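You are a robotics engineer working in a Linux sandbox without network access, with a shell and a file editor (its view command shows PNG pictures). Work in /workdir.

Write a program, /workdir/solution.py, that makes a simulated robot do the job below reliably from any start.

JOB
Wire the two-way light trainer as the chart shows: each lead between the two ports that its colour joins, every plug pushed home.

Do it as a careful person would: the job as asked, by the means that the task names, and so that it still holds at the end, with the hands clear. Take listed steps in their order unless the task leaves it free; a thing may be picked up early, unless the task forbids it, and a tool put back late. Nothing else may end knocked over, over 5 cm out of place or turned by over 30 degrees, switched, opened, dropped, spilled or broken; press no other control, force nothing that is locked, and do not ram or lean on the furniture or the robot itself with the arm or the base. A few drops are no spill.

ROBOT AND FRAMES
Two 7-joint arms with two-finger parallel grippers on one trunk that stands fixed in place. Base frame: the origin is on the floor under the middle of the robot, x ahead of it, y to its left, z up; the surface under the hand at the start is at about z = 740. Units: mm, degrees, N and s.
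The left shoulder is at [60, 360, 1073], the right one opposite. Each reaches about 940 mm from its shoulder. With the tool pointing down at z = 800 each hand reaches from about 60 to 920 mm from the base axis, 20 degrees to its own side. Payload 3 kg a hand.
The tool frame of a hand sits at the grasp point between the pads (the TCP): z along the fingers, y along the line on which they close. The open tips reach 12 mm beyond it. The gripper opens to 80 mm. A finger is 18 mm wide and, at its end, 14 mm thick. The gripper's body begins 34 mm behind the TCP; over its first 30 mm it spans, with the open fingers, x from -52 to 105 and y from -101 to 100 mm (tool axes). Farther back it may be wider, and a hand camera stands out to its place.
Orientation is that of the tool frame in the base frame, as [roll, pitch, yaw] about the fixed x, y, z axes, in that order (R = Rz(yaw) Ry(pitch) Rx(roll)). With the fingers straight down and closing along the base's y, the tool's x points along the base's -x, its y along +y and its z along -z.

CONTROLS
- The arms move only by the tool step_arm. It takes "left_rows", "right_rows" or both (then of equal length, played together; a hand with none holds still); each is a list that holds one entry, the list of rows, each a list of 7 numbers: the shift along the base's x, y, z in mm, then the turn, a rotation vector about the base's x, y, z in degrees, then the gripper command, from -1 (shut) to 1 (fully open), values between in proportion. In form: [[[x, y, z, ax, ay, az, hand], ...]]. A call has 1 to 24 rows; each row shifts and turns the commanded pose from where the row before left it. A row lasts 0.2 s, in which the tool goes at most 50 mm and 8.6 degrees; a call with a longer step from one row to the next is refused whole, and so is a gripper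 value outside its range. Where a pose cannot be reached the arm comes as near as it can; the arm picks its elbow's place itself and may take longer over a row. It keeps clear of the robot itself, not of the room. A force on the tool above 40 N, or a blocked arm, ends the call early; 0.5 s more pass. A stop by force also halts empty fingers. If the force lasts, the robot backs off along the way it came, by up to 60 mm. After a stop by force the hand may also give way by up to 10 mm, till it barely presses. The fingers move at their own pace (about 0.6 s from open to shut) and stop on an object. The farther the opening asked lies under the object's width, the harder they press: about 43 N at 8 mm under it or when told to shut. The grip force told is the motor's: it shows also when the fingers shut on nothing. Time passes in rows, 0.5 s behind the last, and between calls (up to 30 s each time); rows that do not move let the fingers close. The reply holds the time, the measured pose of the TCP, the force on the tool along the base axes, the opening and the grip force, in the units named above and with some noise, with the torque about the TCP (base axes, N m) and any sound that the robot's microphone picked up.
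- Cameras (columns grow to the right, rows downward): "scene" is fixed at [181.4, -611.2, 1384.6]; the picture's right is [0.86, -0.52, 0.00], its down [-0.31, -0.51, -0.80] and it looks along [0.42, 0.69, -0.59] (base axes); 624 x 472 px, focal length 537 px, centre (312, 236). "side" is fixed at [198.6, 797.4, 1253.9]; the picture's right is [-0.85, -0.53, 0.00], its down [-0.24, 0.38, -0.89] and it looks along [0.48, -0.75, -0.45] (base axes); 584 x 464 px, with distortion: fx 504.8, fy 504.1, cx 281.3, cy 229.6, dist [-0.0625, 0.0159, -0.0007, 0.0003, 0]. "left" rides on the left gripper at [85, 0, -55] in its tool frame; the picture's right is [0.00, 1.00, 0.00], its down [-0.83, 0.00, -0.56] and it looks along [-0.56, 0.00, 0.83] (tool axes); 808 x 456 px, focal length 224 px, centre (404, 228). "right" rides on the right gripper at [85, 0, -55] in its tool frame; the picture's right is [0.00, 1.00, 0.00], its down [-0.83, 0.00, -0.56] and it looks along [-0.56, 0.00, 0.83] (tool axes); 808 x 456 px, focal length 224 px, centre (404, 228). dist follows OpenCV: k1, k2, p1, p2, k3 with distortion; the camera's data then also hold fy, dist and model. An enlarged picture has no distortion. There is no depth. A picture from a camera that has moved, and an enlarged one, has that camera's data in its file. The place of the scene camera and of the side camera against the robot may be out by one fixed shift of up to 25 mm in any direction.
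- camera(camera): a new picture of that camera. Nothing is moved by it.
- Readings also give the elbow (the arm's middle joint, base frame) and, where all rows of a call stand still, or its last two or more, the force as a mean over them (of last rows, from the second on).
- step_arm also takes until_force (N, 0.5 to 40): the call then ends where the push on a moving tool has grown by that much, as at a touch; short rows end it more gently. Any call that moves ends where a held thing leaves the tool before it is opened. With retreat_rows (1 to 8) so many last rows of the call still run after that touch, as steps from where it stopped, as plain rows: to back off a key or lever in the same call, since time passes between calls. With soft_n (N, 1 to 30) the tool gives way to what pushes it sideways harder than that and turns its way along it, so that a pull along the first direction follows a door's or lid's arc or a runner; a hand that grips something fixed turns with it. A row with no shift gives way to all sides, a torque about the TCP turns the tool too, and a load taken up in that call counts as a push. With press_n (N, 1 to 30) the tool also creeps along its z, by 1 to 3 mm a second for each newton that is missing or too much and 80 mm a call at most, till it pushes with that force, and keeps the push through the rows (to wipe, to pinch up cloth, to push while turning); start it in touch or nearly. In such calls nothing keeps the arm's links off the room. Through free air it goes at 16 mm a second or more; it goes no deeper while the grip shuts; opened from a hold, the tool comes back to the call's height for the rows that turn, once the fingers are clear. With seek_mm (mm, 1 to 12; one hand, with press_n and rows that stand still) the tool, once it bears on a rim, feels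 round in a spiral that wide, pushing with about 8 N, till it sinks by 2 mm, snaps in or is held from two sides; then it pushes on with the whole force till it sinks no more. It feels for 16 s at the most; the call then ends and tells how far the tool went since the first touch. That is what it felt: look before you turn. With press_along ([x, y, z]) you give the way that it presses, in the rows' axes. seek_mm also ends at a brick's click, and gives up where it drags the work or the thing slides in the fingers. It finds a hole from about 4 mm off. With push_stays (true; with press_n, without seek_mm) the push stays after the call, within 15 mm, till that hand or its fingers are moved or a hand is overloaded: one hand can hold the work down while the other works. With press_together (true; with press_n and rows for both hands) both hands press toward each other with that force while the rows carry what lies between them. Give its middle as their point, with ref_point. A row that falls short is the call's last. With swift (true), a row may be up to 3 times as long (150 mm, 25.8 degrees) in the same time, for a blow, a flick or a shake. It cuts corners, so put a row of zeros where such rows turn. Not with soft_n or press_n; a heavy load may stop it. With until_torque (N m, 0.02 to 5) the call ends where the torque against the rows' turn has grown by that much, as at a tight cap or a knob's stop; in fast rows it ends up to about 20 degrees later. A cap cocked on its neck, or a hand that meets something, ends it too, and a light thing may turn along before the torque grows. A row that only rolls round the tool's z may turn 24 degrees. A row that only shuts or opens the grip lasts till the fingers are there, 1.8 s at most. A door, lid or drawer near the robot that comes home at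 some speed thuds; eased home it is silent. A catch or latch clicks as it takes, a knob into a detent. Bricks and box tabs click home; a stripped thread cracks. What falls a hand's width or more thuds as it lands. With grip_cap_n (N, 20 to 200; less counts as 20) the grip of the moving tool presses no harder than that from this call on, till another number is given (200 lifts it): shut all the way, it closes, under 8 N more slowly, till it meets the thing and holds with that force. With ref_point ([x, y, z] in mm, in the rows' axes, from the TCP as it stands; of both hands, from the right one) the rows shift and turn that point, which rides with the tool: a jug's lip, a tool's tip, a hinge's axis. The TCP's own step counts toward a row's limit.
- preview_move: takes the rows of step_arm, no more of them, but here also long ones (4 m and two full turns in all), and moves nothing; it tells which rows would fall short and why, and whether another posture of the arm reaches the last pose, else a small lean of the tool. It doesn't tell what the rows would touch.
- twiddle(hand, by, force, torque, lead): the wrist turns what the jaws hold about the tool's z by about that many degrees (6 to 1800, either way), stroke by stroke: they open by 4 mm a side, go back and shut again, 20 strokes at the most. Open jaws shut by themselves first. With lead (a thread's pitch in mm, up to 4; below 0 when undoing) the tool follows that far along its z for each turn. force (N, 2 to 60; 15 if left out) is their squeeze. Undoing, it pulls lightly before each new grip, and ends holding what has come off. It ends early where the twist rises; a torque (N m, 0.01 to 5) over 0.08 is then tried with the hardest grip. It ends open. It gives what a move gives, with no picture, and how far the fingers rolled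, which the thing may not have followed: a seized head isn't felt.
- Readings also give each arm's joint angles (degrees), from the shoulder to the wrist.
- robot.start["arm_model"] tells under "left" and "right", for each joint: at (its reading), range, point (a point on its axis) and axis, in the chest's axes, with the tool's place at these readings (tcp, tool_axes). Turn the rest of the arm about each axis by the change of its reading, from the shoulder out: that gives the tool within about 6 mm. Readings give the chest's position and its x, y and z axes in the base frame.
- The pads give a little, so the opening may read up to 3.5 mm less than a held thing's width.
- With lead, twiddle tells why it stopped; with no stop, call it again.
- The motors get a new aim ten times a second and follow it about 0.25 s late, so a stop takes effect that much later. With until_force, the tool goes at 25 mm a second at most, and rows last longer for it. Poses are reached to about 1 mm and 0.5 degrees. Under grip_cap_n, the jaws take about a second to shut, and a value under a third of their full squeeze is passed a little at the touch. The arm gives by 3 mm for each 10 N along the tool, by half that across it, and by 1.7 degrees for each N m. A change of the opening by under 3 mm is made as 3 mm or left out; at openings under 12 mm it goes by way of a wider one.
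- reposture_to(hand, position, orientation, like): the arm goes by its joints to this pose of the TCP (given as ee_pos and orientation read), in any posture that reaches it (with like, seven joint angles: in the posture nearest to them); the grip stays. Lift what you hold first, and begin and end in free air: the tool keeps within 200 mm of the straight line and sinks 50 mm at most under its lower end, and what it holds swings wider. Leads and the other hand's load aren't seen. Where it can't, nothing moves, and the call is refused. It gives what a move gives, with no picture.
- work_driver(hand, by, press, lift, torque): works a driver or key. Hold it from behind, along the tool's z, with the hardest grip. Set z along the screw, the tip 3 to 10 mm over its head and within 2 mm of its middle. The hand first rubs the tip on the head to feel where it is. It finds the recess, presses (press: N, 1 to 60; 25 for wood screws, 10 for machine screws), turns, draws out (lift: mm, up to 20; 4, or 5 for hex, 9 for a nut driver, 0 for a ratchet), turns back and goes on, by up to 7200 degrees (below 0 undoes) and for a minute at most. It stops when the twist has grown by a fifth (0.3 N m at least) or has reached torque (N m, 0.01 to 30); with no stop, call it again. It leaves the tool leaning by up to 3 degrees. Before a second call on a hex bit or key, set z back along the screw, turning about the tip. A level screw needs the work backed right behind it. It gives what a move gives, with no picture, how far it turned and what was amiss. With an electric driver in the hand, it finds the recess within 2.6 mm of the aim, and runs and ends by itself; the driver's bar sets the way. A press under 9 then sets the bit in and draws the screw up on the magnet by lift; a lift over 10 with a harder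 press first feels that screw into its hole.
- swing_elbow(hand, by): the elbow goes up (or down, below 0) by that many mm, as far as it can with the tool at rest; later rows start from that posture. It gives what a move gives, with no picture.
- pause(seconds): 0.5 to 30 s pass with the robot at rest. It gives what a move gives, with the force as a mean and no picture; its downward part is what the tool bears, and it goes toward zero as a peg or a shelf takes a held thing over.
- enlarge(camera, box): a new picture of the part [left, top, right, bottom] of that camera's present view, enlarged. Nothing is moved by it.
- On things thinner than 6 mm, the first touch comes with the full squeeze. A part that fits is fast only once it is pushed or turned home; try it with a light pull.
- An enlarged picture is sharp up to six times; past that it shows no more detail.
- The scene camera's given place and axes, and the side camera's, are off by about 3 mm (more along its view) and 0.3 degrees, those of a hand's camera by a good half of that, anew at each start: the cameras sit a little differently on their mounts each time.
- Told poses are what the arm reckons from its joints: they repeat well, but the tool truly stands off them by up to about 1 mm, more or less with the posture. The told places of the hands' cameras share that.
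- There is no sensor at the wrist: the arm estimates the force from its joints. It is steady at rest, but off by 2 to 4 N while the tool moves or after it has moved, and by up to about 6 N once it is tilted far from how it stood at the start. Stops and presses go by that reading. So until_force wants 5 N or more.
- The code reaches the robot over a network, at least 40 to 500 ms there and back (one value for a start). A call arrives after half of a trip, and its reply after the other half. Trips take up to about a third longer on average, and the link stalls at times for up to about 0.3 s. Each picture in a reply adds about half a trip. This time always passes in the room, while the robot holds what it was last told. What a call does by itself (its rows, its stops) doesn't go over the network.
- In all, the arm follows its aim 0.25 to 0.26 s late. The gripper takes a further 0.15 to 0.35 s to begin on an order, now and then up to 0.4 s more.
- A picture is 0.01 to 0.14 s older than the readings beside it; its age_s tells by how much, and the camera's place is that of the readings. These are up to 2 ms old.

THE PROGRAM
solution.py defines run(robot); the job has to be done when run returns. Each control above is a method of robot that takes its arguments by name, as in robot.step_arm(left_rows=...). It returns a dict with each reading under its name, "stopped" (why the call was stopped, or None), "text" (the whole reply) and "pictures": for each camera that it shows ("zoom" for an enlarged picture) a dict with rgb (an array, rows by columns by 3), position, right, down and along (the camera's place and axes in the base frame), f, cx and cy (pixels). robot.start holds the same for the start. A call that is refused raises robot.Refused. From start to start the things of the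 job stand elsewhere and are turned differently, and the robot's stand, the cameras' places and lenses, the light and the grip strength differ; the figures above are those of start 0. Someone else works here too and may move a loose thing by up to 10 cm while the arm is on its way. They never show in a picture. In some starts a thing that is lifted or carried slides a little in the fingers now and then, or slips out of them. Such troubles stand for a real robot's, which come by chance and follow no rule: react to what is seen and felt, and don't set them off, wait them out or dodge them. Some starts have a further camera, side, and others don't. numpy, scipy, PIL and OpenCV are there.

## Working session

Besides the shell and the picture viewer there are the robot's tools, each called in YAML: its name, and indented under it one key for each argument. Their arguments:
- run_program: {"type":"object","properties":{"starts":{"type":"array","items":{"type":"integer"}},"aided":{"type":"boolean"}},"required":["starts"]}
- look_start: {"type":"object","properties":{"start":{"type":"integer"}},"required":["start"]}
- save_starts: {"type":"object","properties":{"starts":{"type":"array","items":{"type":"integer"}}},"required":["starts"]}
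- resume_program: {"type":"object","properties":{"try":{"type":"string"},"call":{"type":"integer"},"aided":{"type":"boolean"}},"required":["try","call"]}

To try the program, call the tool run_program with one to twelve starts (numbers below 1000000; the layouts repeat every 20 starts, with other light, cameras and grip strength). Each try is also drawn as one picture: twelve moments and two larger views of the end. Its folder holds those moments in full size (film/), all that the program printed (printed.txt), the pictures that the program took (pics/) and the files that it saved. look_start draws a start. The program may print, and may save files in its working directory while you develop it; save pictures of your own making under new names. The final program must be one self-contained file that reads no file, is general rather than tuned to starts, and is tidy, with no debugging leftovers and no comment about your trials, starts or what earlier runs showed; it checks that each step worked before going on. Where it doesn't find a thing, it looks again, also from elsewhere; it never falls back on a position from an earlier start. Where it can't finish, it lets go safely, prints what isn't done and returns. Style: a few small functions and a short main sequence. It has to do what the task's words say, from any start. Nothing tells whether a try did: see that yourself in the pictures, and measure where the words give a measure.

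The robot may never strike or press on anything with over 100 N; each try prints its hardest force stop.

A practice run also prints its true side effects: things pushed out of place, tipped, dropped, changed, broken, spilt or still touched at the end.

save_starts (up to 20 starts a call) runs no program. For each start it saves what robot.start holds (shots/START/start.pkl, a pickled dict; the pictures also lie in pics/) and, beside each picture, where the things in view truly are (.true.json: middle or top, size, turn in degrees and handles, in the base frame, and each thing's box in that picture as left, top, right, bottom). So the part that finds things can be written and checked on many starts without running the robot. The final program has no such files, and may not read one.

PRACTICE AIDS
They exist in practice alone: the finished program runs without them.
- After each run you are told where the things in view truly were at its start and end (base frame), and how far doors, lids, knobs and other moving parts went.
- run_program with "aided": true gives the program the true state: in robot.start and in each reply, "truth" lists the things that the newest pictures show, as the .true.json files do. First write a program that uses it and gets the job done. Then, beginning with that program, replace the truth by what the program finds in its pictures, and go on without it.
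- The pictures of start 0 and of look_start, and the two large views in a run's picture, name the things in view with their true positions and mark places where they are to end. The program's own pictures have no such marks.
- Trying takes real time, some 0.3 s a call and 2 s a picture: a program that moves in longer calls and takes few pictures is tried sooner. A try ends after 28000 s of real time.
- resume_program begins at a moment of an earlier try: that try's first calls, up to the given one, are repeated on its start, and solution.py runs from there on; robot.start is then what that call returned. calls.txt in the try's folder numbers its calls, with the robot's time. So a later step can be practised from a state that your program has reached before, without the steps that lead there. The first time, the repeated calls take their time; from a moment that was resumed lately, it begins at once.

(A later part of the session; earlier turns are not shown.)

```bash
cd /workdir && cat src/b_find.py src/c_plug.py src/e_survey.py
```

```text
# ---------------------------------------------------------------- the trainer

def find_discs(view, low, high, z):
    """Middles of the dark discs of a port's size on the level z."""
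    grey = view.from_above(low, high, z).mean(axis=2)
    seen = ndimage.minimum_filter(np.isfinite(grey), 23)
    grey = np.nan_to_num(grey)
    radius = np.hypot(*np.mgrid[-12:13, -12:13])
    mask = ((radius > 3.5) & (radius < 11.5)).astype(np.float32)
    pattern = np.clip((radius - PORT_RADIUS) / 2, -0.5, 0.5)
    pattern = ((pattern - np.average(pattern, weights=mask)) * mask).astype(np.float32)
    mean = cv2.filter2D(grey, -1, mask / mask.sum())
    spread = np.maximum(cv2.filter2D(grey ** 2, -1, mask / mask.sum()) - mean ** 2, 0)
    spread += 4 + (0.05 * mean) ** 2
    score = seen * cv2.filter2D(grey, -1, pattern) / np.sqrt(spread * mask.sum() * (pattern ** 2).sum())
    return np.argwhere((score == ndimage.maximum_filter(score, 11)) & (score > 0.6)) + np.asarray(low)


def match_ports(spots, scales=(0.97, 1.03), max_turn=1.0, slack=4.0):
    """The best fit of the port pattern to the spots: score, middle, and scale and turn as one number."""
    model, found = PORTS @ [1, 1j], spots @ [1, 1j]
    a, b = np.nonzero(np.triu(np.abs(model[:, None] - model) > 100))
    i, j = np.nonzero(~np.eye(len(found), dtype=bool))
    ratio = (found[j] - found[i])[:, None] / (model[b] - model[a])
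    pair, ports = np.nonzero((np.abs(ratio) > scales[0]) & (np.abs(ratio) < scales[1])
                             & (np.abs(np.angle(ratio)) < max_turn))
    if not len(pair):
        return 0, None, None
    ratio = ratio[pair, ports]
    middle = found[i[pair]] - ratio * model[a[ports]]
    laid = middle[:, None] + ratio[:, None] * model
    miss = cKDTree(spots).query(np.stack([laid.real, laid.imag], axis=-1))[0] / np.abs(ratio)[:, None]
    score = (1 - np.minimum(miss / slack, 1) ** 2).sum(axis=1)
    best = score.argmax()
    return score[best], middle[best], ratio[best]


def measure_port(view, place):
    """The pixel of the middle of the port that lies within 3 mm of `place`; None if it is hidden."""
    angles = np.linspace(0, 2 * np.pi, 36, endpoint=False)
    spokes = np.c_[np.cos(angles), np.sin(angles), 0 * angles]
    radii = np.arange(3.5, 11.6, 0.2)
    place = np.array(place, float)
    for _ in range(2):
        grey = view.sample(place + spokes[:, None] * radii[:, None]).mean(axis=2)
        rise = ndimage.gaussian_filter1d(np.log(np.nan_to_num(grey, nan=0) + 10), 2, axis=1, order=1)
        peak = rise[:, 1:-1].argmax(axis=1) + 1
        before, top, after = (rise[np.arange(len(peak)), peak + k] for k in (-1, 0, 1))
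        edge = radii[peak] + 0.1 * np.clip((before - after) / (before - 2 * top + after - 1e-9), -1, 1)
        clear = (top > 0.025) & np.isfinite(grey).all(axis=1)
        if clear.sum() < 20:
            return None
        fit = least_squares(lambda q: (spokes[:, :2] @ q[:2] + q[2] - edge)[clear], [0, 0, PORT_RADIUS],
                            loss='cauchy', f_scale=0.2)
        place[:2] += fit.x[:2]
    if (np.abs(fit.fun) < 0.35).sum() < 22 or abs(fit.x[2] - PORT_RADIUS) > 0.6:
        return None
    return view.project(place)


def sight_ports(view, pose):
    """Which ports the view shows, and at which pixels."""
    pixels = {i: measure_port(view, place) for i, place in enumerate(placed(PORTS, pose))}
    seen = [i for i, pixel in pixels.items() if pixel is not None]
    return seen, np.array([pixels[i] for i in seen]).reshape(-1, 2)


def search_trainer(view, z):
    """The trainer's rough pose, from anywhere in the view; None if it is not there."""
    low, high = view.origin[:2] - 450, view.origin[:2] + 450
    score, middle, ratio = match_ports(find_discs(view, low, high, z))
    return np.array([middle.real, middle.imag, z, np.angle(ratio)]) if score > 7.5 else None


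def calibrate(sightings, pose):
    """One camera's mounting error and the trainer's pose, from views taken from several sides."""
    def misses(q):
        out = [q[:3] / 6, q[3:6] / 0.6, [(q[8] - pose[2]) / 15]]
        for view, seen, pixels in sightings:
            places = placed(PORTS, q[6:])[seen]
            out.append((View(view.picture, q[:6], False).on_level(pixels, q[8]) - places)[:, :2].ravel())
        return np.concatenate(out)

    fit = least_squares(misses, np.r_[np.zeros(6), pose], loss='soft_l1')
    return fit.x[:6], fit.x[6:], np.std(fit.fun[7:])


def panel_white(view, pose):
    """The colour that the trainer's face has in this camera."""
    return np.nanmedian(view.sample(placed(lattice((90, 6), (150, 6)), pose)), axis=0)


# ---------------------------------------------------------------- the racks and the chart

def find_rack(view, near):
    """The pose of the wooden rack that lies near that point; None if there is none."""
    warmth = np.log(cv2.GaussianBlur(view.rgb, (0, 0), 1) + 8) @ np.float32([1, 0, -1])
    along = np.linspace(-0.9, 0.9, 10)
    rim = np.array([p for end in (-1, 1) for t in along for p in ((t, end), (end, t))])
    outward = np.trunc(rim)
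    best = np.array([near[0], near[1], 0.0])
    for gap, ranges in ((7, ((130, 6), (100, 6), (0.4, 0.04))), (3, ((6, 1), (6, 1), (0.04, 0.008))),
                        (1.5, ((1.5, 0.25), (1.5, 0.25), (0.008, 0.002)))):
        trials = best + lattice(*ranges)
        steps = 0
        for side in (-1, 1):
            points = (rim * RACK_SIZE / 2 + side * gap * outward) @ [1, 1j]
            points = (trials[:, :2] @ [1, 1j])[:, None] + np.exp(1j * trials[:, 2:]) * points
            steps = steps - side * view.sample(at_height(np.dstack([points.real, points.imag]), near[2]), warmth)
        score = np.clip(np.nan_to_num(steps), -0.2, 0.6).mean(axis=1)
        best = trials[score.argmax()]
    dlog('rack', best, score.max())
    return np.array([best[0], best[1], near[2], best[2]]) if score.max() > 0.17 else None


def plug_colour(view, foot):
    """The colour of the plug that stands with its foot there."""
    points = foot + lattice((2, 2), (2, 2), (10, 2)) + 18 * UP
    return np.nanmedian(view.sample(points), axis=0)


def chart_dots(pose):
    """The chart's dots in the base frame, for the place of their middle and the sheet's three angles."""
    flat = CHART_SCALE * np.c_[0 * PORTS[:, 0], PORTS[:, 1], PORTS[:, 0]]
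    return pose[:3] + Rot.from_euler('ZYX', pose[3:], degrees=True).apply(flat)


def find_chart(view, guess):
    """The chart's pose and the tints of its dots.  The tints are None unless every dot is seen."""
    pitch = view.f / np.linalg.norm(guess - view.origin) * CHART_SCALE  # pixels for a mm of the trainer
    radius = 6.5 * pitch
    ink = cv2.GaussianBlur(np.log(view.rgb.min(axis=2) + 10), (0, 0), 1)
    ink = cv2.morphologyEx(ink, cv2.MORPH_CLOSE,
                           cv2.getStructuringElement(cv2.MORPH_ELLIPSE, (2 * int(0.6 * radius) + 1,) * 2))
    blob = cv2.GaussianBlur(ink, (0, 0), 1.2 * radius) - cv2.GaussianBlur(ink, (0, 0), 0.6 * radius)
    spots = np.argwhere((blob == ndimage.maximum_filter(blob, int(2 * radius))) & (blob > 0.1)) + 0.5
    score, middle, ratio = match_ports(spots, (0.7 * pitch, 1.4 * pitch), max_turn=0.3, slack=14)
    if score < 11:
        return None, None
    laid, spots = middle + ratio * (PORTS @ [1, 1j]), spots[:, ::-1]
    pixels, pose = np.c_[laid.imag, laid.real], np.r_[guess, 0, 30, 0]
    for _ in range(2):
        found = spots[cKDTree(spots).query(pixels)[1]]
        pose = least_squares(lambda q: (view.project(chart_dots(q)) - found).ravel(), pose, loss='soft_l1').x
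        pixels = view.project(chart_dots(pose))
    dlog('chart', score, pose, np.abs(pixels - found).max())
    if np.abs(pixels - found).max() > 0.4 * radius:
        return pose, None
    colours = np.median(view.read(pixels[:, None] + lattice((0.4, 0.2), (0.4, 0.2)) * radius), axis=1)
    paper = np.percentile(view.read(pixels[:, None] + lattice((3, 0.5), (3, 0.5)) * radius), 75, axis=1)
    return pose, tint(colours, paper)


def pair_up(tints):
    """Pairs the chart's dots by colour; None if that is in doubt."""
    apart = np.linalg.norm(tints[:, None] - tints, axis=-1) + 99 * np.eye(len(tints))
    mate = apart.argmin(axis=1)
    if (mate[mate] != np.arange(len(mate))).any():
        return None
    return [(dot, int(other)) for dot, other in enumerate(mate) if dot < other]


# ---------------------------------------------------------------- a plug's pose from its outline

PIN = 18.0          # the pin's length; a plug's foot is where the pin leaves its barrel
BARREL = 32.0
GRIP_HEIGHT = 29.0  # the grasp point above the foot


def contour(start, end, count):
    """Points of a plug's outline and their neighbours, as (height above foot, radius, angle)."""
    steps = (np.arange(count)[:, None] + 0.5) / count
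    points = np.stack([np.add(start, np.subtract(end, start) * (steps + k * 0.01)) for k in (0, 1)])
    return np.concatenate([points, points * [1, 1, -1]], axis=1)


FOOT_LINE = np.concatenate([contour((0, 6, 0), (0, 6, 86), 9), contour((0, 6, 86), (4, 6, 86), 3),
                            contour((6, 5.5, 86), (13, 5.5, 86), 5)], axis=1)
SIDE_LINE = contour((13, 5.5, 86), (28, 5.5, 86), 8)
TOP_LINE = contour((31, 6, 90), (31, 6, 135), 4)
TIP_LINE = np.concatenate([contour((-18, 0.6, 0), (-18, 0.6, 32), 1), contour((-18, 0.6, 32), (-16, 2, 32), 2),
                           contour((-16, 2, 32), (-16, 2, 88), 3), contour((-16, 2, 88), (-14, 2, 88), 2)], axis=1)
PIN_LINE = contour((-15, 2, 88), (-11, 2, 88), 4)
PAST_LINE = contour((-23, 2, 88), (-19.5, 2, 88), 4)
STILL = (0, 1)


def edge_map(view, blur):
    """Per pixel, the tensor of the colour contrast across any direction."""
    smooth = cv2.GaussianBlur(view.rgb, (0, 0), blur)
    level = cv2.GaussianBlur(view.rgb, (0, 0), 6 * blur) + 25
    down, right = (g * blur / level for g in np.gradient(smooth, axis=(0, 1)))
    return np.dstack([(right * right).mean(axis=2), (right * down).mean(axis=2), (down * down).mean(axis=2)])


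def trace(view, line, foot, axis):
    """Pixels and normals of an outline for plugs with the given feet and axes."""
    foot, axis = np.broadcast_arrays(foot, axis)
    across = unit(np.cross(axis, view.origin - foot))
    frame = np.stack([axis, np.cross(across, axis), across], axis=-2)
    height, radius, angle = line.reshape(-1, 3).T
    local = np.c_[height, radius * np.cos(np.radians(angle)), radius * np.sin(np.radians(angle))]
    pixels, beside = np.split(view.project(foot[..., None, :] + local @ frame), 2, axis=-2)
    return pixels, unit(beside - pixels)[..., ::-1] * [1, -1]


def edge_strength(view, edges, line, foot, axis, half=0.08):
    """For each point of an outline, how well it lies on an edge: 0 to 1, and a half at the contrast `half`."""
    pixels, normals = trace(view, line, foot, axis)
    xx, xy, yy = np.moveaxis(np.nan_to_num(view.read(pixels, edges)), -1, 0)
    nx, ny = np.moveaxis(normals, -1, 0)
    contrast = np.sqrt(np.maximum(xx * nx * nx + 2 * xy * nx * ny + yy * ny * ny, 0))
    return contrast / (contrast + half)


def edge_score(view, edges, line, foot, axis):
    return edge_strength(view, edges, line, foot, axis).mean(axis=-1)


def find_standing_plug(view, foot):
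    """Foot, axis and quality of the plug that stands near that place."""
    edges = edge_map(view, 1.8)
    q = np.zeros(4)
    for ranges in (((7, 0.4), (7, 0.4), STILL, STILL), ((0.8, 0.2), (0.8, 0.2), (0.09, 0.015), (0.09, 0.015))):
        trials = q + lattice(*ranges)
        feet, axes = foot + at_height(trials[:, :2], 0), unit(at_height(trials[:, 2:], 1))
        score = edge_score(view, edges, FOOT_LINE, feet, axes) + 0.3 * edge_score(view, edges, SIDE_LINE, feet, axes)
        best = score.argmax()
        q = trials[best]
    return feet[best], axes[best], score[best] / 1.3


class HeldPlugFit:
    """Fits a plug's pose between the fingers, starting from a guess of its foot and axis.

    The views are of the same part of one hand's picture, so the plug stands still in them.
    The pose is five numbers: shifts across the view, along it and along the closing line, and two leans.
    """

    def __init__(self, views, foot, axis, closing):
        self.view, self.foot, self.axis, self.closing = views[-1], foot, axis, closing
        self.coarse, self.fine = ([edge_map(view, blur) for view in views] for blur in (2.2, 1.2))
        sight = unit(foot - self.view.origin)
        self.shifts = np.array([unit(np.cross(closing, sight)), sight, closing])
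        self.front = np.cross(axis, closing) * np.sign(np.cross(axis, closing) @ -sight)
        self.best, self.slid = np.zeros(5), False

    def pose(self, q):
        """Foot and axis.  The plug swings about the nearest point of its foot's rim, which the picture pins best."""
        swing = np.radians(q[..., 3:4])
        axis = unit(np.cos(swing) * self.axis + np.sin(swing) * self.front + np.radians(q[..., 4:5]) * self.closing)
        rim = self.foot + 6 * self.front + q[..., :3] @ self.shifts
        return rim - 6 * (np.cos(swing) * self.front - np.sin(swing) * self.axis), axis

    def improve(self, score, *ranges):
        trials = self.best + lattice(*ranges)
        scores = score(*self.pose(trials))
        self.best = trials[scores.argmax()]
        return scores.max()

    def outline(self, maps, line):
        return lambda foot, axis: np.mean([edge_score(self.view, edges, line, foot, axis) for edges in maps], axis=0)

    def barrel(self, reach):
        """Fits the barrel's lower end within `reach` mm of the guess; gives the fit's quality."""
        self.improve(self.outline(self.coarse, FOOT_LINE), (reach, 0.4), (reach, 3), (2, 0.4), STILL, STILL)
        self.improve(self.outline(self.coarse, FOOT_LINE), (0.4, 0.2), (4, 1), (0.4, 0.2), STILL, (2, 2))
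        quality = self.improve(self.outline(self.fine, FOOT_LINE), (0.2, 0.05), (2, 0.25), (0.2, 0.05), STILL, STILL)
        # Its width tells its distance only roughly, so that is believed only where it has clearly slid.
        slide = (self.pose(self.best)[0] - self.foot) @ self.axis
        self.slide = slide
        self.slid = quality > 0.5 and abs(slide) > 4 and abs(self.best[0]) > 3
        if not self.slid:
            self.best[1] -= slide / (self.shifts[1] @ self.axis)
        return quality

    def pin(self, expected):
        """Fits the lean to the pin's end, favouring leans near `expected`; gives the fit's quality."""
        def score(foot, axis):
            tip, side, past = (np.array([edge_strength(self.view, edges, line, foot, axis, 0.03) for edges in self.fine])
                               for line in (TIP_LINE, PIN_LINE, PAST_LINE))
            common = np.sqrt(tip.mean(axis=0) * tip.min(axis=0)).mean(axis=-1)
            ends = side.mean(axis=0).mean(axis=-1) - past.min(axis=0).mean(axis=-1)
            return common + 0.4 * ends - 0.06 * np.log1p(((axis - expected) ** 2).sum(axis=-1) / 0.1 ** 2)

        self.improve(score, STILL, STILL, STILL, (24, 0.5), (3, 0.75))
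        self.improve(self.outline(self.fine, FOOT_LINE), (0.3, 0.05), STILL, (0.3, 0.05), STILL, STILL)
        return self.improve(score, STILL, STILL, STILL, (2, 0.25), (1, 0.25))


# ---------------------------------------------------------------- the survey

def park(hand):
    hand.opening = 80.0
    hand.travel(np.array([430.0, hand.side * 430.0, 1060.0]), 0.0)


def glimpse_trainer(robot, hands):
    """The trainer's rough pose, from where the hands are or from higher up."""
    def views():
        for hand in hands:
            yield View(robot.start['pictures'][hand.name])
        for x, hand in itertools.product((480.0, 620.0), hands):
            hand.travel(np.array([x, hand.side * 120.0, 1080.0]), 0.0, 10.0)
            yield hand.look()
            park(hand)

    for view in views():
        pose = search_trainer(view, TABLE_Z + PANEL_HEIGHT)
        if pose is not None:
            return pose
    raise Trouble('the trainer was not found')


def measure_trainer(hand, pose):
    """Looks at the trainer from several sides, which gives its pose and how the camera sits."""
    target = pose[:3] + [-20, 45 * hand.side, 0]
    sightings = []
    for turn, lean in ((0, -18), (50, 15), (110, -5), (165, 18)):
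        dtag('cal')
        view = hand.look_from(target, -hand.side * turn, lean, 250, 330)
        rough = search_trainer(view, pose[2])
        if rough is not None:
            sightings.append((view, *sight_ports(view, rough)))
            hand.white = panel_white(view, rough)
    sightings = [sighting for sighting in sightings if len(sighting[1]) >= 6]
    if len(sightings) < 3:
        raise Trouble('the trainer was not seen clearly')
    hand.mount, pose, error = calibrate(sightings, pose)
    dlog('cal', hand.name, hand.mount, pose, error, [len(s[1]) for s in sightings])
    if error > 0.8:
        raise Trouble('the views of the trainer do not agree')
    return pose


def survey_rack(hand, trainer):
    """The pose of the rack on this hand's side, and the tint of each of its leads."""
    near = trainer[:3] + [40, 300 * hand.side, RACK_HEIGHT - PANEL_HEIGHT]
    for distance in (320, 420, 320, 360):
        dtag('rack')
        view = hand.look_from(near, -hand.side * 90, 20, distance, 300)
        rack = find_rack(view, near)
        if rack is not None and (np.abs(rack[:2] - near[:2]) < (90, 45)).all():
            colours = [plug_colour(view, foot) for foot in placed(RACK_HOLES, rack)]
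            return rack, tint(np.reshape(colours, (-1, 2, 3)).mean(axis=1), hand.white)
        near = near if rack is None else rack[:3]
    raise Trouble('the %s rack was not found' % hand.name)


def read_chart(hand, trainer):
    """The chart's pose, the pairs of ports that it joins, and each pair's tint."""
    pose = None
    for aside, yaw, lean in ((0, 0, -27), (-110, 0, -20), (110, -20, -24), (0, 20, -24), (0, 0, -33)):
        dtag('chart')
        guess = trainer[:3] + [310, aside, 50] if pose is None else pose[:3]
        pose, tints = find_chart(hand.look_from(guess, yaw, lean, 400, 480 if pose is None else 360), guess)
        pairs = None if tints is None else pair_up(tints)
        if pairs:
            return pose, pairs, np.array([tints[list(pair)].mean(axis=0) for pair in pairs])
    raise Trouble('the chart could not be read')


def survey(robot, hands):
    trainer = glimpse_trainer(robot, hands)
    poses, racks, tints = [], [], []
    park(hands[1])
    for hand in hands:
        poses.append(measure_trainer(hand, trainer))
        if hand is hands[0]:
            chart, pairs, inks = read_chart(hand, poses[0])
        rack, rack_tints = survey_rack(hand, poses[-1])
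        racks.append(rack)
        tints.extend(rack_tints)
        park(hand)
    apart = np.linalg.norm(inks[:, None] - np.array(tints), axis=-1)
    leads = [Lead(pairs[pair], len(PORTS) + 2 * row + np.arange(2), tints[row])
             for pair, row in zip(*linear_sum_assignment(apart ** 2))]
    dlog('leads', np.array([(min(lead.holes) - 16) // 2 for lead in leads]), pairs, apart[linear_sum_assignment(apart ** 2)])
    return Bench(np.mean(poses, axis=0), racks, chart, leads)
```

```bash
cd /workdir && cat dev/rec.py dev/summ.py dev/show.py dev/e8.py dev/watch.py dev/off.py dev/held.py dev/plan_test.py dev/build.sh; python3 dev/summ.py -a 020_start0
```

```text
# ---- development recorder
import pickle as _pickle, time as _time
class _Rec:
    def __init__(self, robot):
        self._r = robot; self.Refused = robot.Refused; self.start = robot.start; self.calls = []; self.tag = ''
        self.calls.append(('start', {}, self._slim(robot.start), ''))
    def _slim(self, r):
        r = dict(r); r['pictures'] = {c: {k: v for k, v in p.items() if k != 'rgb'} for c, p in r.get('pictures', {}).items()}
        return r
    def __getattr__(self, name):
        f = getattr(self._r, name)
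        def call(**k):
            r = f(**k); self.calls.append((name, k, self._slim(r), self.tag))
            if name == 'step_arm':
                odd = [l for l in r['text'].splitlines() if l.split(':')[0] not in r and 'snap' not in l]
                if odd or (r['stopped'] and 'until_force' not in k): dlog('!!', self.tag, r['stopped'], odd)
            return r
        return call
_LOG = []
_REC = [None]
def dlog(*a):
    s = ' '.join(np.array2string(x, precision=2, suppress_small=True, max_line_width=999) if isinstance(x, np.ndarray) else (f'{x:.2f}' if isinstance(x, (float, np.floating)) else str(x)) for x in a)
    r = _REC[0]
    clock = next((c[2]['clock'] for c in reversed(r.calls) if 'clock' in c[2]), 0) if r else 0
    _LOG.append(f'[{len(r.calls) - 1 if r else 0} {clock}] ' + s)
def dtag(t):
    if _REC[0]: _REC[0].tag = t
_run = run
def run(robot):
    r = _REC[0] = _Rec(robot); _LOG.clear()
    try:
        _run(r)
    except Exception:
        import traceback; dlog(traceback.format_exc()); print(traceback.format_exc().splitlines()[-1])
    finally:
        _pickle.dump(r.calls, open('calls.pkl', 'wb')); open('log.txt', 'w').write('\n'.join(_LOG) + '\n')
# compact per-move summary of runs; only odd moves unless -a
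import sys,re; sys.path.insert(0,'/workdir/dev')
from off import *
SH='SL SN SE LN LE LL U1 U2 UC FI FO MI MO D1 D2 DC'.split()+['r']*16
def short(n): return {'SUPPLY L':'brn','SUPPLY N':'blu','SUPPLY E':'grn','LAMP L':'pur','UPSTAIRS L1':'blk','UPSTAIRS L2':'yel','FUSE OUT':'red','METER OUT':'ora'}.get(n.split(' - ')[0],n)
ALL='-a' in sys.argv
for run in [os.path.basename(d) for a in sys.argv[1:] if a!='-a' for d in sorted(glob.glob(f'/workdir/runs/{a}*' if len(a)==3 else f'/workdir/runs/{a}'),key=lambda d:int(d.split('start')[1]))]:
    rows=[]; C=calls(run)
    for l in open(f'/workdir/runs/{run}/log.txt'):
        m=re.match(r'\[(\d+) ([\d.]+)\] (\S+) ?(.*)',l)
        if not m: continue
        i,t,k,r=m.groups(); n=[float(x) for x in re.findall(r'-?\d+\.?\d*',r)]; add=''; odd=True
        if k=='MOVE':
            q=re.match(r'(.*) (left|right) \[(.*?)\] \[(.*?)\]',r); h=[int(x) for x in q[3].split()]
            rows.append([f"{i} {short(q[1])} {q[2][0]} {SH[h[0]]}>{SH[h[1]]} {[int(float(x)) for x in q[4].split()]}".replace(', ',','),False,0]); continue
        elif k=='stand' and (np.hypot(*n[:2])>4 or n[5]<.45): add=f' stand{n[:2]}q{n[5]}'
        elif k=='grip' and not 10<n[0]<12: add=f' grip{n[0]}'
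        elif k=='aim': add=f' a({n[-1]:.0f}°,{n[8]:+.0f}'+(f',q{n[9]:.1f}/{n[10]:.1f}' if n[9]<.5 or n[10]<.7 else '')+('' if r[0]=='T' else ',noport')+')'; odd=False
        elif k=='enter' and n[0]<=3: add=f' MISS{n[0]:.1f}'
        elif k=='push': ok=r.strip().endswith('True'); add=f' p{n[0]:.0f}'+('' if ok else 'x'); odd=False; rows[-1][2]+=not ok
        elif k=='note' and r.startswith('caught'): add=f' caught{n[2]:.0f}'
        elif k=='note' and r.startswith('slid'): add=f' SLID({n[0]:.0f},{n[5]:.0f},q{n[6]})'
        elif k=='!!' and 'the force on the tool changed by as much' in r: continue
        elif k in('!!','note'): add=f' <{i} {r[:70]}>'
        elif k=='Traceback': add=' EXC'
        if add:
            if not rows: rows.append(['survey',False,0])
            rows[-1][0]+=add; rows[-1][1]|=odd
    print('==',run,len(rows),'moves, wiggled',sum(r[2]>0 for r in rows),*[f'[{i} {c[3]} {c[2]["heard"]}]' for i,c in enumerate(C) if c[2].get('heard') not in(None,'snap') and not(c[3]=='pull' and c[2]['heard']=='pop')])
    for r in rows:
        if ALL or r[1] or r[2]>1: print(' ',r[0])
# show.py cols width run:index ...  (nearest picture at or before that call)
import sys; sys.path.insert(0,'/workdir/dev')
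from off import *; from mont import mont
ims=[]; cache={}
for a in sys.argv[3:]:
    if ':' in a: run,a=a.split(':')
    P=cache.setdefault(run,None) or pics(run); cache[run]=P
    if a.isdigit(): p=[p for p in P if p[0]<=int(a)][-1]
    else: t,i=a.split('@'); p=[p for p in P if p[0]<=int(i) and p[2]==t][-1]
    im=p[3]['rgb'][:,:,::-1].copy(); cv2.putText(im,f'{run[4:]} {p[0]} {p[2]}',(4,22),0,.8,(0,255,255),2); ims.append(im)
mont(ims,int(sys.argv[1]),int(sys.argv[2]),out='/workdir/tmp/a.jpg',gamma=.7)


def two_hands(robot):
    robot.start = dict(robot.start)
    robot.start['pictures'] = {n: robot.camera(camera=n)['pictures'][n] for n in ('left', 'right')}
    return Hand(robot, 'left'), Hand(robot, 'right')


def run(robot):
    h, o = sorted(two_hands(robot), key=lambda h: h.pos[2])
    h.opening = 24
    target = h.pos + [0, 0, 40]
    dtag('side')
    yaw = -o.side * 55
    o.travel(target - 200 * heading(yaw) + 100 * UP, yaw, -30)
    def see():
        o.look(o.box_round(target, 180)); h.look()
        dlog(h.pos, h.force, h.reply.get('heard'), h.reply['stopped'])
    see()
    f = heading(h.yaw)
    h.go(h.pos + 30 * UP + 12 * f, stride=4, until_force=7); see()
    h.grip(60); see()
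    h.go(h.pos + 40 * UP + 55 * f, stride=4, until_force=7); see()
    h.go(at_height(h.pos, TRAVEL_Z), stride=5, until_force=7); see()
# watch.py width RUN... : side zooms (turned upright) of e8 runs
import sys,glob,cv2,numpy as np; sys.path.insert(0,'/workdir/dev')
from mont import mont
ims=[]
for run in sys.argv[2:]:
    fs=sorted(glob.glob(f'/workdir/runs/{run}/pics/*zoom.png'),key=lambda f:int(f.split('/')[-1].split('_')[0]))[-5:]
    ims+=[cv2.imread(f)[::-1,::-1][:,120:-120].copy() for f in fs]
mont(ims,5,int(sys.argv[1]),out='/workdir/tmp/a.jpg',gamma=.7)
import pickle,glob,cv2,numpy as np,sys,os
np.set_printoptions(precision=2,suppress=True,linewidth=200)
def src(*names):
    g={'dlog':print,'dtag':lambda t:None}
    for n in names or sorted(glob.glob('/workdir/src/*.py')): exec(compile(open(n).read(),n,'exec'),g)
    return g
def calls(run): return pickle.load(open(f'/workdir/runs/{run}/calls.pkl','rb'))
def pics(run,tag=None):
    """(index, hand, tag, picture, reply, last move reply)"""
    out=[]; last=None
    files=sorted((f for f in glob.glob(f'/workdir/runs/{run}/pics/*.png') if not os.path.basename(f).startswith('000_')),key=lambda f:int(os.path.basename(f).split('_')[0]))
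    C=calls(run); idx=[i for i,c in enumerate(C) if c[0] in('camera','enlarge')]; files=dict(zip(idx[::-1],files[::-1]))
    for i,(name,k,r,t) in enumerate(C):
        if 'left_ee_pos' in r and name not in('camera','enlarge'): last=r
        if name in('camera','enlarge') and (tag is None or t.startswith(tag)):
            c,p=next(iter(r['pictures'].items())); p=dict(p)
            f=files[i]; assert f.endswith(c+'.png')
            if not os.path.exists(f): continue
            p['rgb']=cv2.imread(f)[:,:,::-1].copy()
            out.append((i,k['camera'],t,p,r,last))
    return out
import sys,time,re; sys.path.insert(0,'/workdir/dev')
from off import *; from viz import *
from scipy.spatial.transform import Rotation as Rot
def mounts(run):
    m={}
    for l in open(f'/workdir/runs/{run}/log.txt'):
        k=re.match(r'\[.*?\] cal (\w+) \[(.*?)\] \[(.*?)\]',l)
        if k: m[k[1]]=(np.array(k[2].split(),float),np.array(k[3].split(),float))
    return m
def true_plug(truth,pos):
    P=[x for x in truth if x['name'].endswith('plug')]
    if not P: return None
    p=min(P,key=lambda x:np.linalg.norm(np.array(x['centre'])-pos)); c=np.array(p['centre'])
    if np.linalg.norm(c-pos)>70: return None
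    L=[x for x in truth if x['name']==p['name'].replace('plug','lead')]
    ax=np.array([0,0,1.])
    if L:
        k=np.array(L[0]['corners']); k=k[np.argmin(np.linalg.norm(k-c,axis=1))]; ax=(k-c)/np.linalg.norm(k-c)
        h=np.linalg.norm(ax[:2])
        if h>0.03: t=np.radians(p['tilt']); ax=np.r_[ax[:2]/h*np.sin(t),np.cos(t)]
    return p['name'][:-5],c,ax,p['tilt']
def pose(st,h): return np.array(st[h+'_ee_pos']),Rot.from_euler('xyz',st[h+'_orientation'],degrees=True)
def pairs(run):
    M=mounts(run); P=pics(run); z=np.mean([m[1][2] for m in M.values()])
    for a,b in zip(P,P[1:]):
        if a[2]=='first' and b[2]=='second': yield run,b[0],b[1],a,b,M[b[1]][0],z
import sys,time,json; sys.path.insert(0,'dev')
from off import *
g=src(); globals().update(g); costs=[]; g['dlog']=lambda *a:costs.append(a[-1])
L=pickle.load(open('dev/layouts.pkl','rb'))
class R: start=pickle.load(open('shots/0/start.pkl','rb'))
hands=[Hand(R,n) for n in('left','right')]
W=dict(red=(10,11),green=(2,4),black=(6,13),brown=(0,9),blue=(1,3),orange=(12,15),purple=(5,8),yellow=(7,14))
SH='SL SN SE LN LE LL U1 U2 UC FI FO MI MO D1 D2 DC'.split()+['r']*16
def bench(s):
    l=L[s]; leads=[Lead(p,(16+2*i,17+2*i),n) for i,(n,p) in enumerate(W.items())]
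    return Bench(l['trainer'],[np.array([l['x0']+127.5,l['yc']+k*300,762,0]) for k in(1,-1)],np.r_[l['chart'][:3],np.degrees(l['chart'][3]),30,0],leads)
def hook(P,m):
    out=[]
    for hole,yaw in((m.source,m.pick_yaw),(m.target,m.place_yaw)):
        pts=P.holes[hole]+GRIP_HEIGHT*UP+np.array([0,.5,1])[:,None]*RUN_UP*(0.75*UP-heading(yaw))
        gap,above=P.gaps_to_arches(pts+NOSE@tool_axes(yaw,m.lean)); out.append((ramp(gap,65,25)*ramp(above,-10,20)).max())
    return max(out)
if __name__=='__main__':
  for s in map(int,sys.argv[2:]):
    b=bench(s); t0=time.time(); out=[]; n=0; H=0
    for lead in best_order(b,hands):
        P=Planner(b,hands,lead)
        c,M=P.walk(); costs.append(c)
        n+=len(M); lead.holes=set(lead.ports); H+=sum(hook(P,m) for m in M)
        ask=lambda m,h,y:wrap(bearing(P.holes[m.anchor]-P.holes[h])-y)
        if sys.argv[1]=='v': out.append(f'\n  {lead.colour} {costs[-1]-4*len(M):.1f}: '+' | '.join(f'{m.hand.name[0]} {SH[m.source]}>{SH[m.target]} y{m.pick_yaw:.0f}>{m.place_yaw:.0f} a{ask(m,m.source,m.pick_yaw):.0f}>{ask(m,m.target,m.place_yaw):.0f} l{m.lean:.0f} s{m.swing:.0f} t{m.twist:.0f} h{hook(P,m):.1f}' for m in M))
        else: out.append(f'{lead.colour[:3]}{len(M)}:{costs[-1]-4*len(M):.1f}')
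    print(s,n,f'{time.time()-t0:.0f}s hook {H:.1f}',*out,flush=True)
#!/bin/sh
cd /workdir; cat src/*.py "$@" dev/rec.py > solution.py; python3 -m py_compile solution.py && echo built
== 020_start0 4 moves, wiggled 0
  25 grn l r>SE [-105,72,4,200,0] a(4°,-3) p18
  44 grn l r>LE [-94,65,4,149,138] a(1°,+2) p19
  63 blu r r>D1 [105,-56,4,-183,0] a(3°,-0) p18
  80 blu r r>LN [72,219,4,128,108] a(2°,+3) p18 caught-12 caught40 caught19 caught14 caught8 caught37 caught14 caught11 EXC
```

```bash
cd /workdir && python3 dev/summ.py 020 | cut -c1-220; tail -22 runs/020_start0/log.txt | cut -c1-200
```

```text
== 020_start0 4 moves, wiggled 0
  80 blu r r>LN [72,219,4,128,108] a(2°,+3) p18 caught-12 caught40 caught19 caught14 caught8 caught37 caught14 caught11 EXC
== 020_start1 16 moves, wiggled 3
  209 blu r r>LN [24,224,4,207,213] a(-1°,+2) a(-1°,+1) MISS2.5 a(0°,-0) p20 caught-11 caught60 caught36 caught36
  260 blu l U2>SN [52,-137,4,-180,43] a(4°,+0) p20 caught-10 caught70 caught30 caught70
  312 pur r r>LL [97,218,4,134,146] a(1°,+0) p16x p22 caught-7
== 020_start2 20 moves, wiggled 2
  79 blu r r>LN [72,220,4,124,100] a(1°,+0) p14x p20 caught-11
  121 blk l r>SL [-94,41,4,157,0] a(3°,-1) p19 caught-11
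  249 yel r r>D2 [137,-59,4,-181,-166] a(4°,-0) p18 caught-0
  288 ora r r>DC [80,-50,4,-130,0] a(3°,+0) p18 caught-1
  308 ora r r>MO [201,-52,4,-237,-220] a(11°,+0,q0.4/0.6) a(5°,+0,q0.6/0.5) a(-7°,+1,q0.5/0.6) a(4°,+3,q0.5/0.6) a(14°,+1,q0.4/0.7) MISS0.5 a(17°,+1,q0.6/0.7) MISS-0.5 a(5°,+1) a(5°,+2,q0.4/0.8,noport) p19 caught-10 caug
  397 pur r r>LL [115,216,4,126,150] a(1°,+2) p19 caught-9
  437 brn l r>FI [-165,37,4,143,85] a(1°,+1) p19 caught-10
== 020_start3 7 moves, wiggled 0
  136 grn l r>SE [-91,-138,4,-86,-124] a(1°,+0) p19 caught-9 caught50 caught40 caught35 caught35 caught65 caught29 caught20 EXC
== 020_start4 16 moves, wiggled 3
  79 blu r r>LN [39,229,4,163,137] a(4°,+1) p19 caught-12 caught77 caught25
  185 blk l r>D1 [-93,-242,4,-138,-126] a(2°,+0,q0.7/0.4) p19 caught-11
  206 blk l FO>U1 [-63,-223,4,-90,-145] stand[-5.2, 2.0]q0.64 a(4°,+4,q0.4/0.5) SLID(4,-12,q0.62) a(-7°,+3) a(-7°,+2) p12x p16x p29 caught-7
  242 ora r r>DC [93,-47,4,-177,0] a(1°,+2) p19 caught-10
  280 pur r r>UC [94,213,4,169,0] a(2°,-2,q0.5/0.9) p18 caught-13
  347 red l r>MI [-88,52,4,159,178] a(-6°,+1,q0.5/0.6) a(-7°,+3,q0.5/0.6) p22x p35x <368 wiggle stopped in row 16 (left hand): the force on the tool passed its> p34x <369 wiggle stopped in row 14 (left hand): the force o
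== 020_start5 19 moves, wiggled 6
  83 blu r r>LN [66,220,4,135,117] a(-2°,+1,q0.6/0.7) a(5°,+1,q0.6/0.6) a(5°,+1) p16x p18x p19x p19x a(2°,+4) p14x p15x p16x <121 wiggle stopped in row 7 (right hand): the force on the tool passed its> p18x SLID(-4,9,q0.
  153 blu l D1>SN [36,-79,4,-136,-39] stand[-3.6, -2.4]q0.62 a(4°,+0) p14x p20
  173 yel r r>U2 [92,-43,4,-132,0] a(4°,+1) p15x p17x p22
  226 blk l r>MO [-201,52,4,232,211] a(1°,+2) MISS3.0 a(2°,-1) p11x p18
  254 blk r FI>U1 [232,127,4,-117,81] a(3°,-1) p19 caught-11
  278 blk l MO>D1 [-44,36,4,27,55] stand[-3.6, 2.2]q0.63 a(5°,-1) p18 caught-11
  299 brn l r>SL [-106,44,4,127,0] a(4°,+0) p19 caught-9
  358 pur r r>LL [102,215,4,144,174] a(2°,+0) p17 caught-12
  378 ora r r>DC [102,-56,4,-140,0] a(3°,+2) p14x p22 caught-7
  440 red l r>MI [-110,42,4,165,178] a(-0°,-4,q0.3/0.9) a(0°,+1) MISS-12.9 a(-5°,+12) a(-5°,+10) MISS-2.8 a(-6°,+9) MISS-7.2 a(-8°,+10,q0.5/0.8) MISS-7.0 a(-11°,+9,q0.4/0.8) MISS-7.5 EXC
== 020_start6 19 moves, wiggled 5
  81 blu r r>LN [70,230,11,133,107] a(13°,+4,q0.6/0.6) p15x p18x p20x p28 caught-35
  126 blk l r>SL [-82,42,4,152,0] a(2°,+0) p20 caught-10
  219 yel r r>D2 [160,-51,11,-146,-80] a(8°,+1) p19 caught-10
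  241 pur r r>UC [91,13,4,-138,0] a(4°,+0) p15x p19x p19x p25x a(7°,+10) a(7°,+0) p15x p16x p17x p21 caught-34 caught5
  285 pur r r>LL [114,225,4,136,161] a(0°,+1) a(-0°,+1,q0.5/0.8) p21 caught-7
  309 ora r r>DC [104,-55,4,-130,0] a(7°,+3) p20 caught-10
  370 red l r>MI [-119,51,4,177,185] a(-0°,-2) a(-1°,+0) p20 caught0
== 020_start7 18 moves, wiggled 3
  79 blu r r>LN [67,210,4,132,120] a(5°,+1) p17 caught36 caught11 caught20 caught23 caught12 caught30
  217 yel r r>D2 [149,-59,4,-148,-89] a(1°,+1) p20 caught-9
  256 pur r r>LL [102,217,4,138,160] a(1°,+2,q0.6/0.5,noport) MISS0.9 a(3°,+5,noport) MISS0.6 a(4°,+6,noport) p20 caught-0
  295 ora r r>DC [99,-63,4,-147,0] a(3°,+1) p21 caught-9
  336 brn l r>SL [-83,29,4,143,0] a(3°,-1) p19 caught-11
  394 red l r>MI [-91,39,4,139,149] a(0°,+1) p20 caught-9
== 020_start9 13 moves, wiggled 0
  81 blu r r>LN [50,235,4,157,129] a(-0°,+1) a(0°,+1) p18 caught-13
  128 yel r r>U2 [103,-40,4,-142,0] a(2°,+2) p18 caught91
  168 blk l r>SL [-93,53,4,143,0] a(5°,+3) p19 caught-11
  210 blk r SL>D1 [230,64,11,-117,110] a(11°,+3) p18 caught-0 caught46 caught16
  260 pur r r>UC [92,221,4,188,0] a(3°,+0) p17 caught-15 caught9
  284 pur r r>LL [80,230,4,180,210] a(2°,+1,noport) MISS-0.7 a(3°,+1,noport) MISS-0.9 a(4°,+1,noport) MISS-0.7 a(5°,+1,noport) MISS-0.8 a(7°,+1,noport) MISS-0.6 EXC
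== 020_start12 20 moves, wiggled 2
  165 blk r FI>U1 [-46,128,4,229,119] a(4°,-1) p18 caught-11
  187 blk r MI>D1 [-53,36,4,41,112] a(3°,+1) p18 caught-11
  250 grn r FO>LE [-24,121,4,98,-39] a(3°,-3) MISS-1.4 a(2°,-2) p13x p17
  278 brn l r>SL [-42,36,-11,142,0] a(-10°,-1) p18 caught-12
  298 brn l r>FI [-195,-27,24,132,97] stand[0.8, 0.2]q0.4 a(21°,+3) MISS1.1 a(21°,+1) p18 caught0
  330 pur r r>UC [95,207,11,196,0] a(9°,+2) p9x p14x p15x <346 wiggle stopped in row 17 (right hand): the force on the tool passed it> p21
  349 pur r r>LL [81,215,11,159,185] a(8°,+4) p19 caught-11
  369 ora r r>DC [83,-54,4,-150,0] a(4°,+1) p18 caught-1
  429 red l r>MI [-92,48,4,155,170] a(1°,-0) MISS2.3 a(1°,-1) MISS-0.1 a(2°,-4) MISS-2.2 a(1°,-1) p18 caught-11 caught70 caught67
== 020_start15 20 moves, wiggled 3
  68 blu l D1>SN [53,-63,4,-136,18] a(6°,+1) MISS1.6 a(4°,-1) p17x p23
  157 blk l r>MI [-101,-205,4,-131,-158] a(0°,-1) MISS2.7 a(2°,-4) p17
  183 blk r FI>U1 [-56,141,4,229,102] a(6°,-0) p19 caught-10
  206 blk r MI>D1 [-53,47,4,41,85] a(4°,-0,q0.7/0.7) p19 caught-11
  229 ora r r>DC [82,-55,4,-187,0] a(3°,+2) p19 caught-12
  285 pur r r>LL [34,216,11,208,234] grip12.5 a(5°,+2) a(6°,+1) p19
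  349 grn r FI>LE [-8,135,4,117,23] a(4°,-1) p18 caught-12
  391 red l r>MI [-93,59,4,165,178] a(1°,-1) p19 caught-10
== 020_start17 4 moves, wiggled 0
  79 blu r r>LN [60,221,4,142,122] a(1°,+1) p18 caught24 caught4 caught3 caught4 caught4 caught5 caught3 caught3 EXC
[98 219.6] note caught [ 14.   12.1 -11.9] [-2.9 -2.2  1.6]
[102 227.4] note caught [-40.2 -36.4  39.5] [ 2.2  0.4 -1.8]
[106 234.5] note caught [ 27.6 -44.5  19. ] [-0.9  0.3 -1.1]
[110 239.1] note caught [ 16.6 -31.   14.3] [ 0.3 -1.  -0.6]
[114 243.2] note caught [ 21.3 -23.6   8.4] [-2.1 -3.8 -1.8]
[118 248.7] note caught [ -5.  -30.4  36.7] [-1.  -0.7 -3.4]
[122 254.4] note caught [ 36.6 -47.6  14.5] [-3.5 -0.5 -3.3]
[126 259.1] note caught [ 20.9 -27.5  11.4] [-1.2 -1.4 -1.9]
[130 263.1] Traceback (most recent call last):
  File "solution.py", line 1057, in run
    _run(r)
    ~~~~^^^
  File "solution.py", line 1020, in run
    move_plug(bench, lead, move)
    ~~~~~~~~~^^^^^^^^^^^^^^^^^^^
  File "solution.py", line 1007, in move_plug
    withdraw(move.hand)
    ~~~~~~~~^^^^^^^^^^^
  File "solution.py", line 998, in withdraw
    raise Trouble('a lead hangs on the hand')
<run_path>.Trouble: a lead hangs on the hand
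```

```bash
cd /workdir && python3 dev/show.py 3 620 020_start0:after@79 caught@99 caught@103 caught@107 caught@111 caught@119 && ls runs/020_start0 runs/020_start0/film
```

```text
runs/020_start0:
calls.pkl
calls.txt
film
film.png
log.txt
pics
printed.txt
solution.py

runs/020_start0/film:
00_0s.png
01_14s.png
02_34s.png
03_48s.png
04_94s.png
05_105s.png
06_131s.png
07_151s.png
08_180s.png
09_205s.png
10_242s.png
11_263s.png
```

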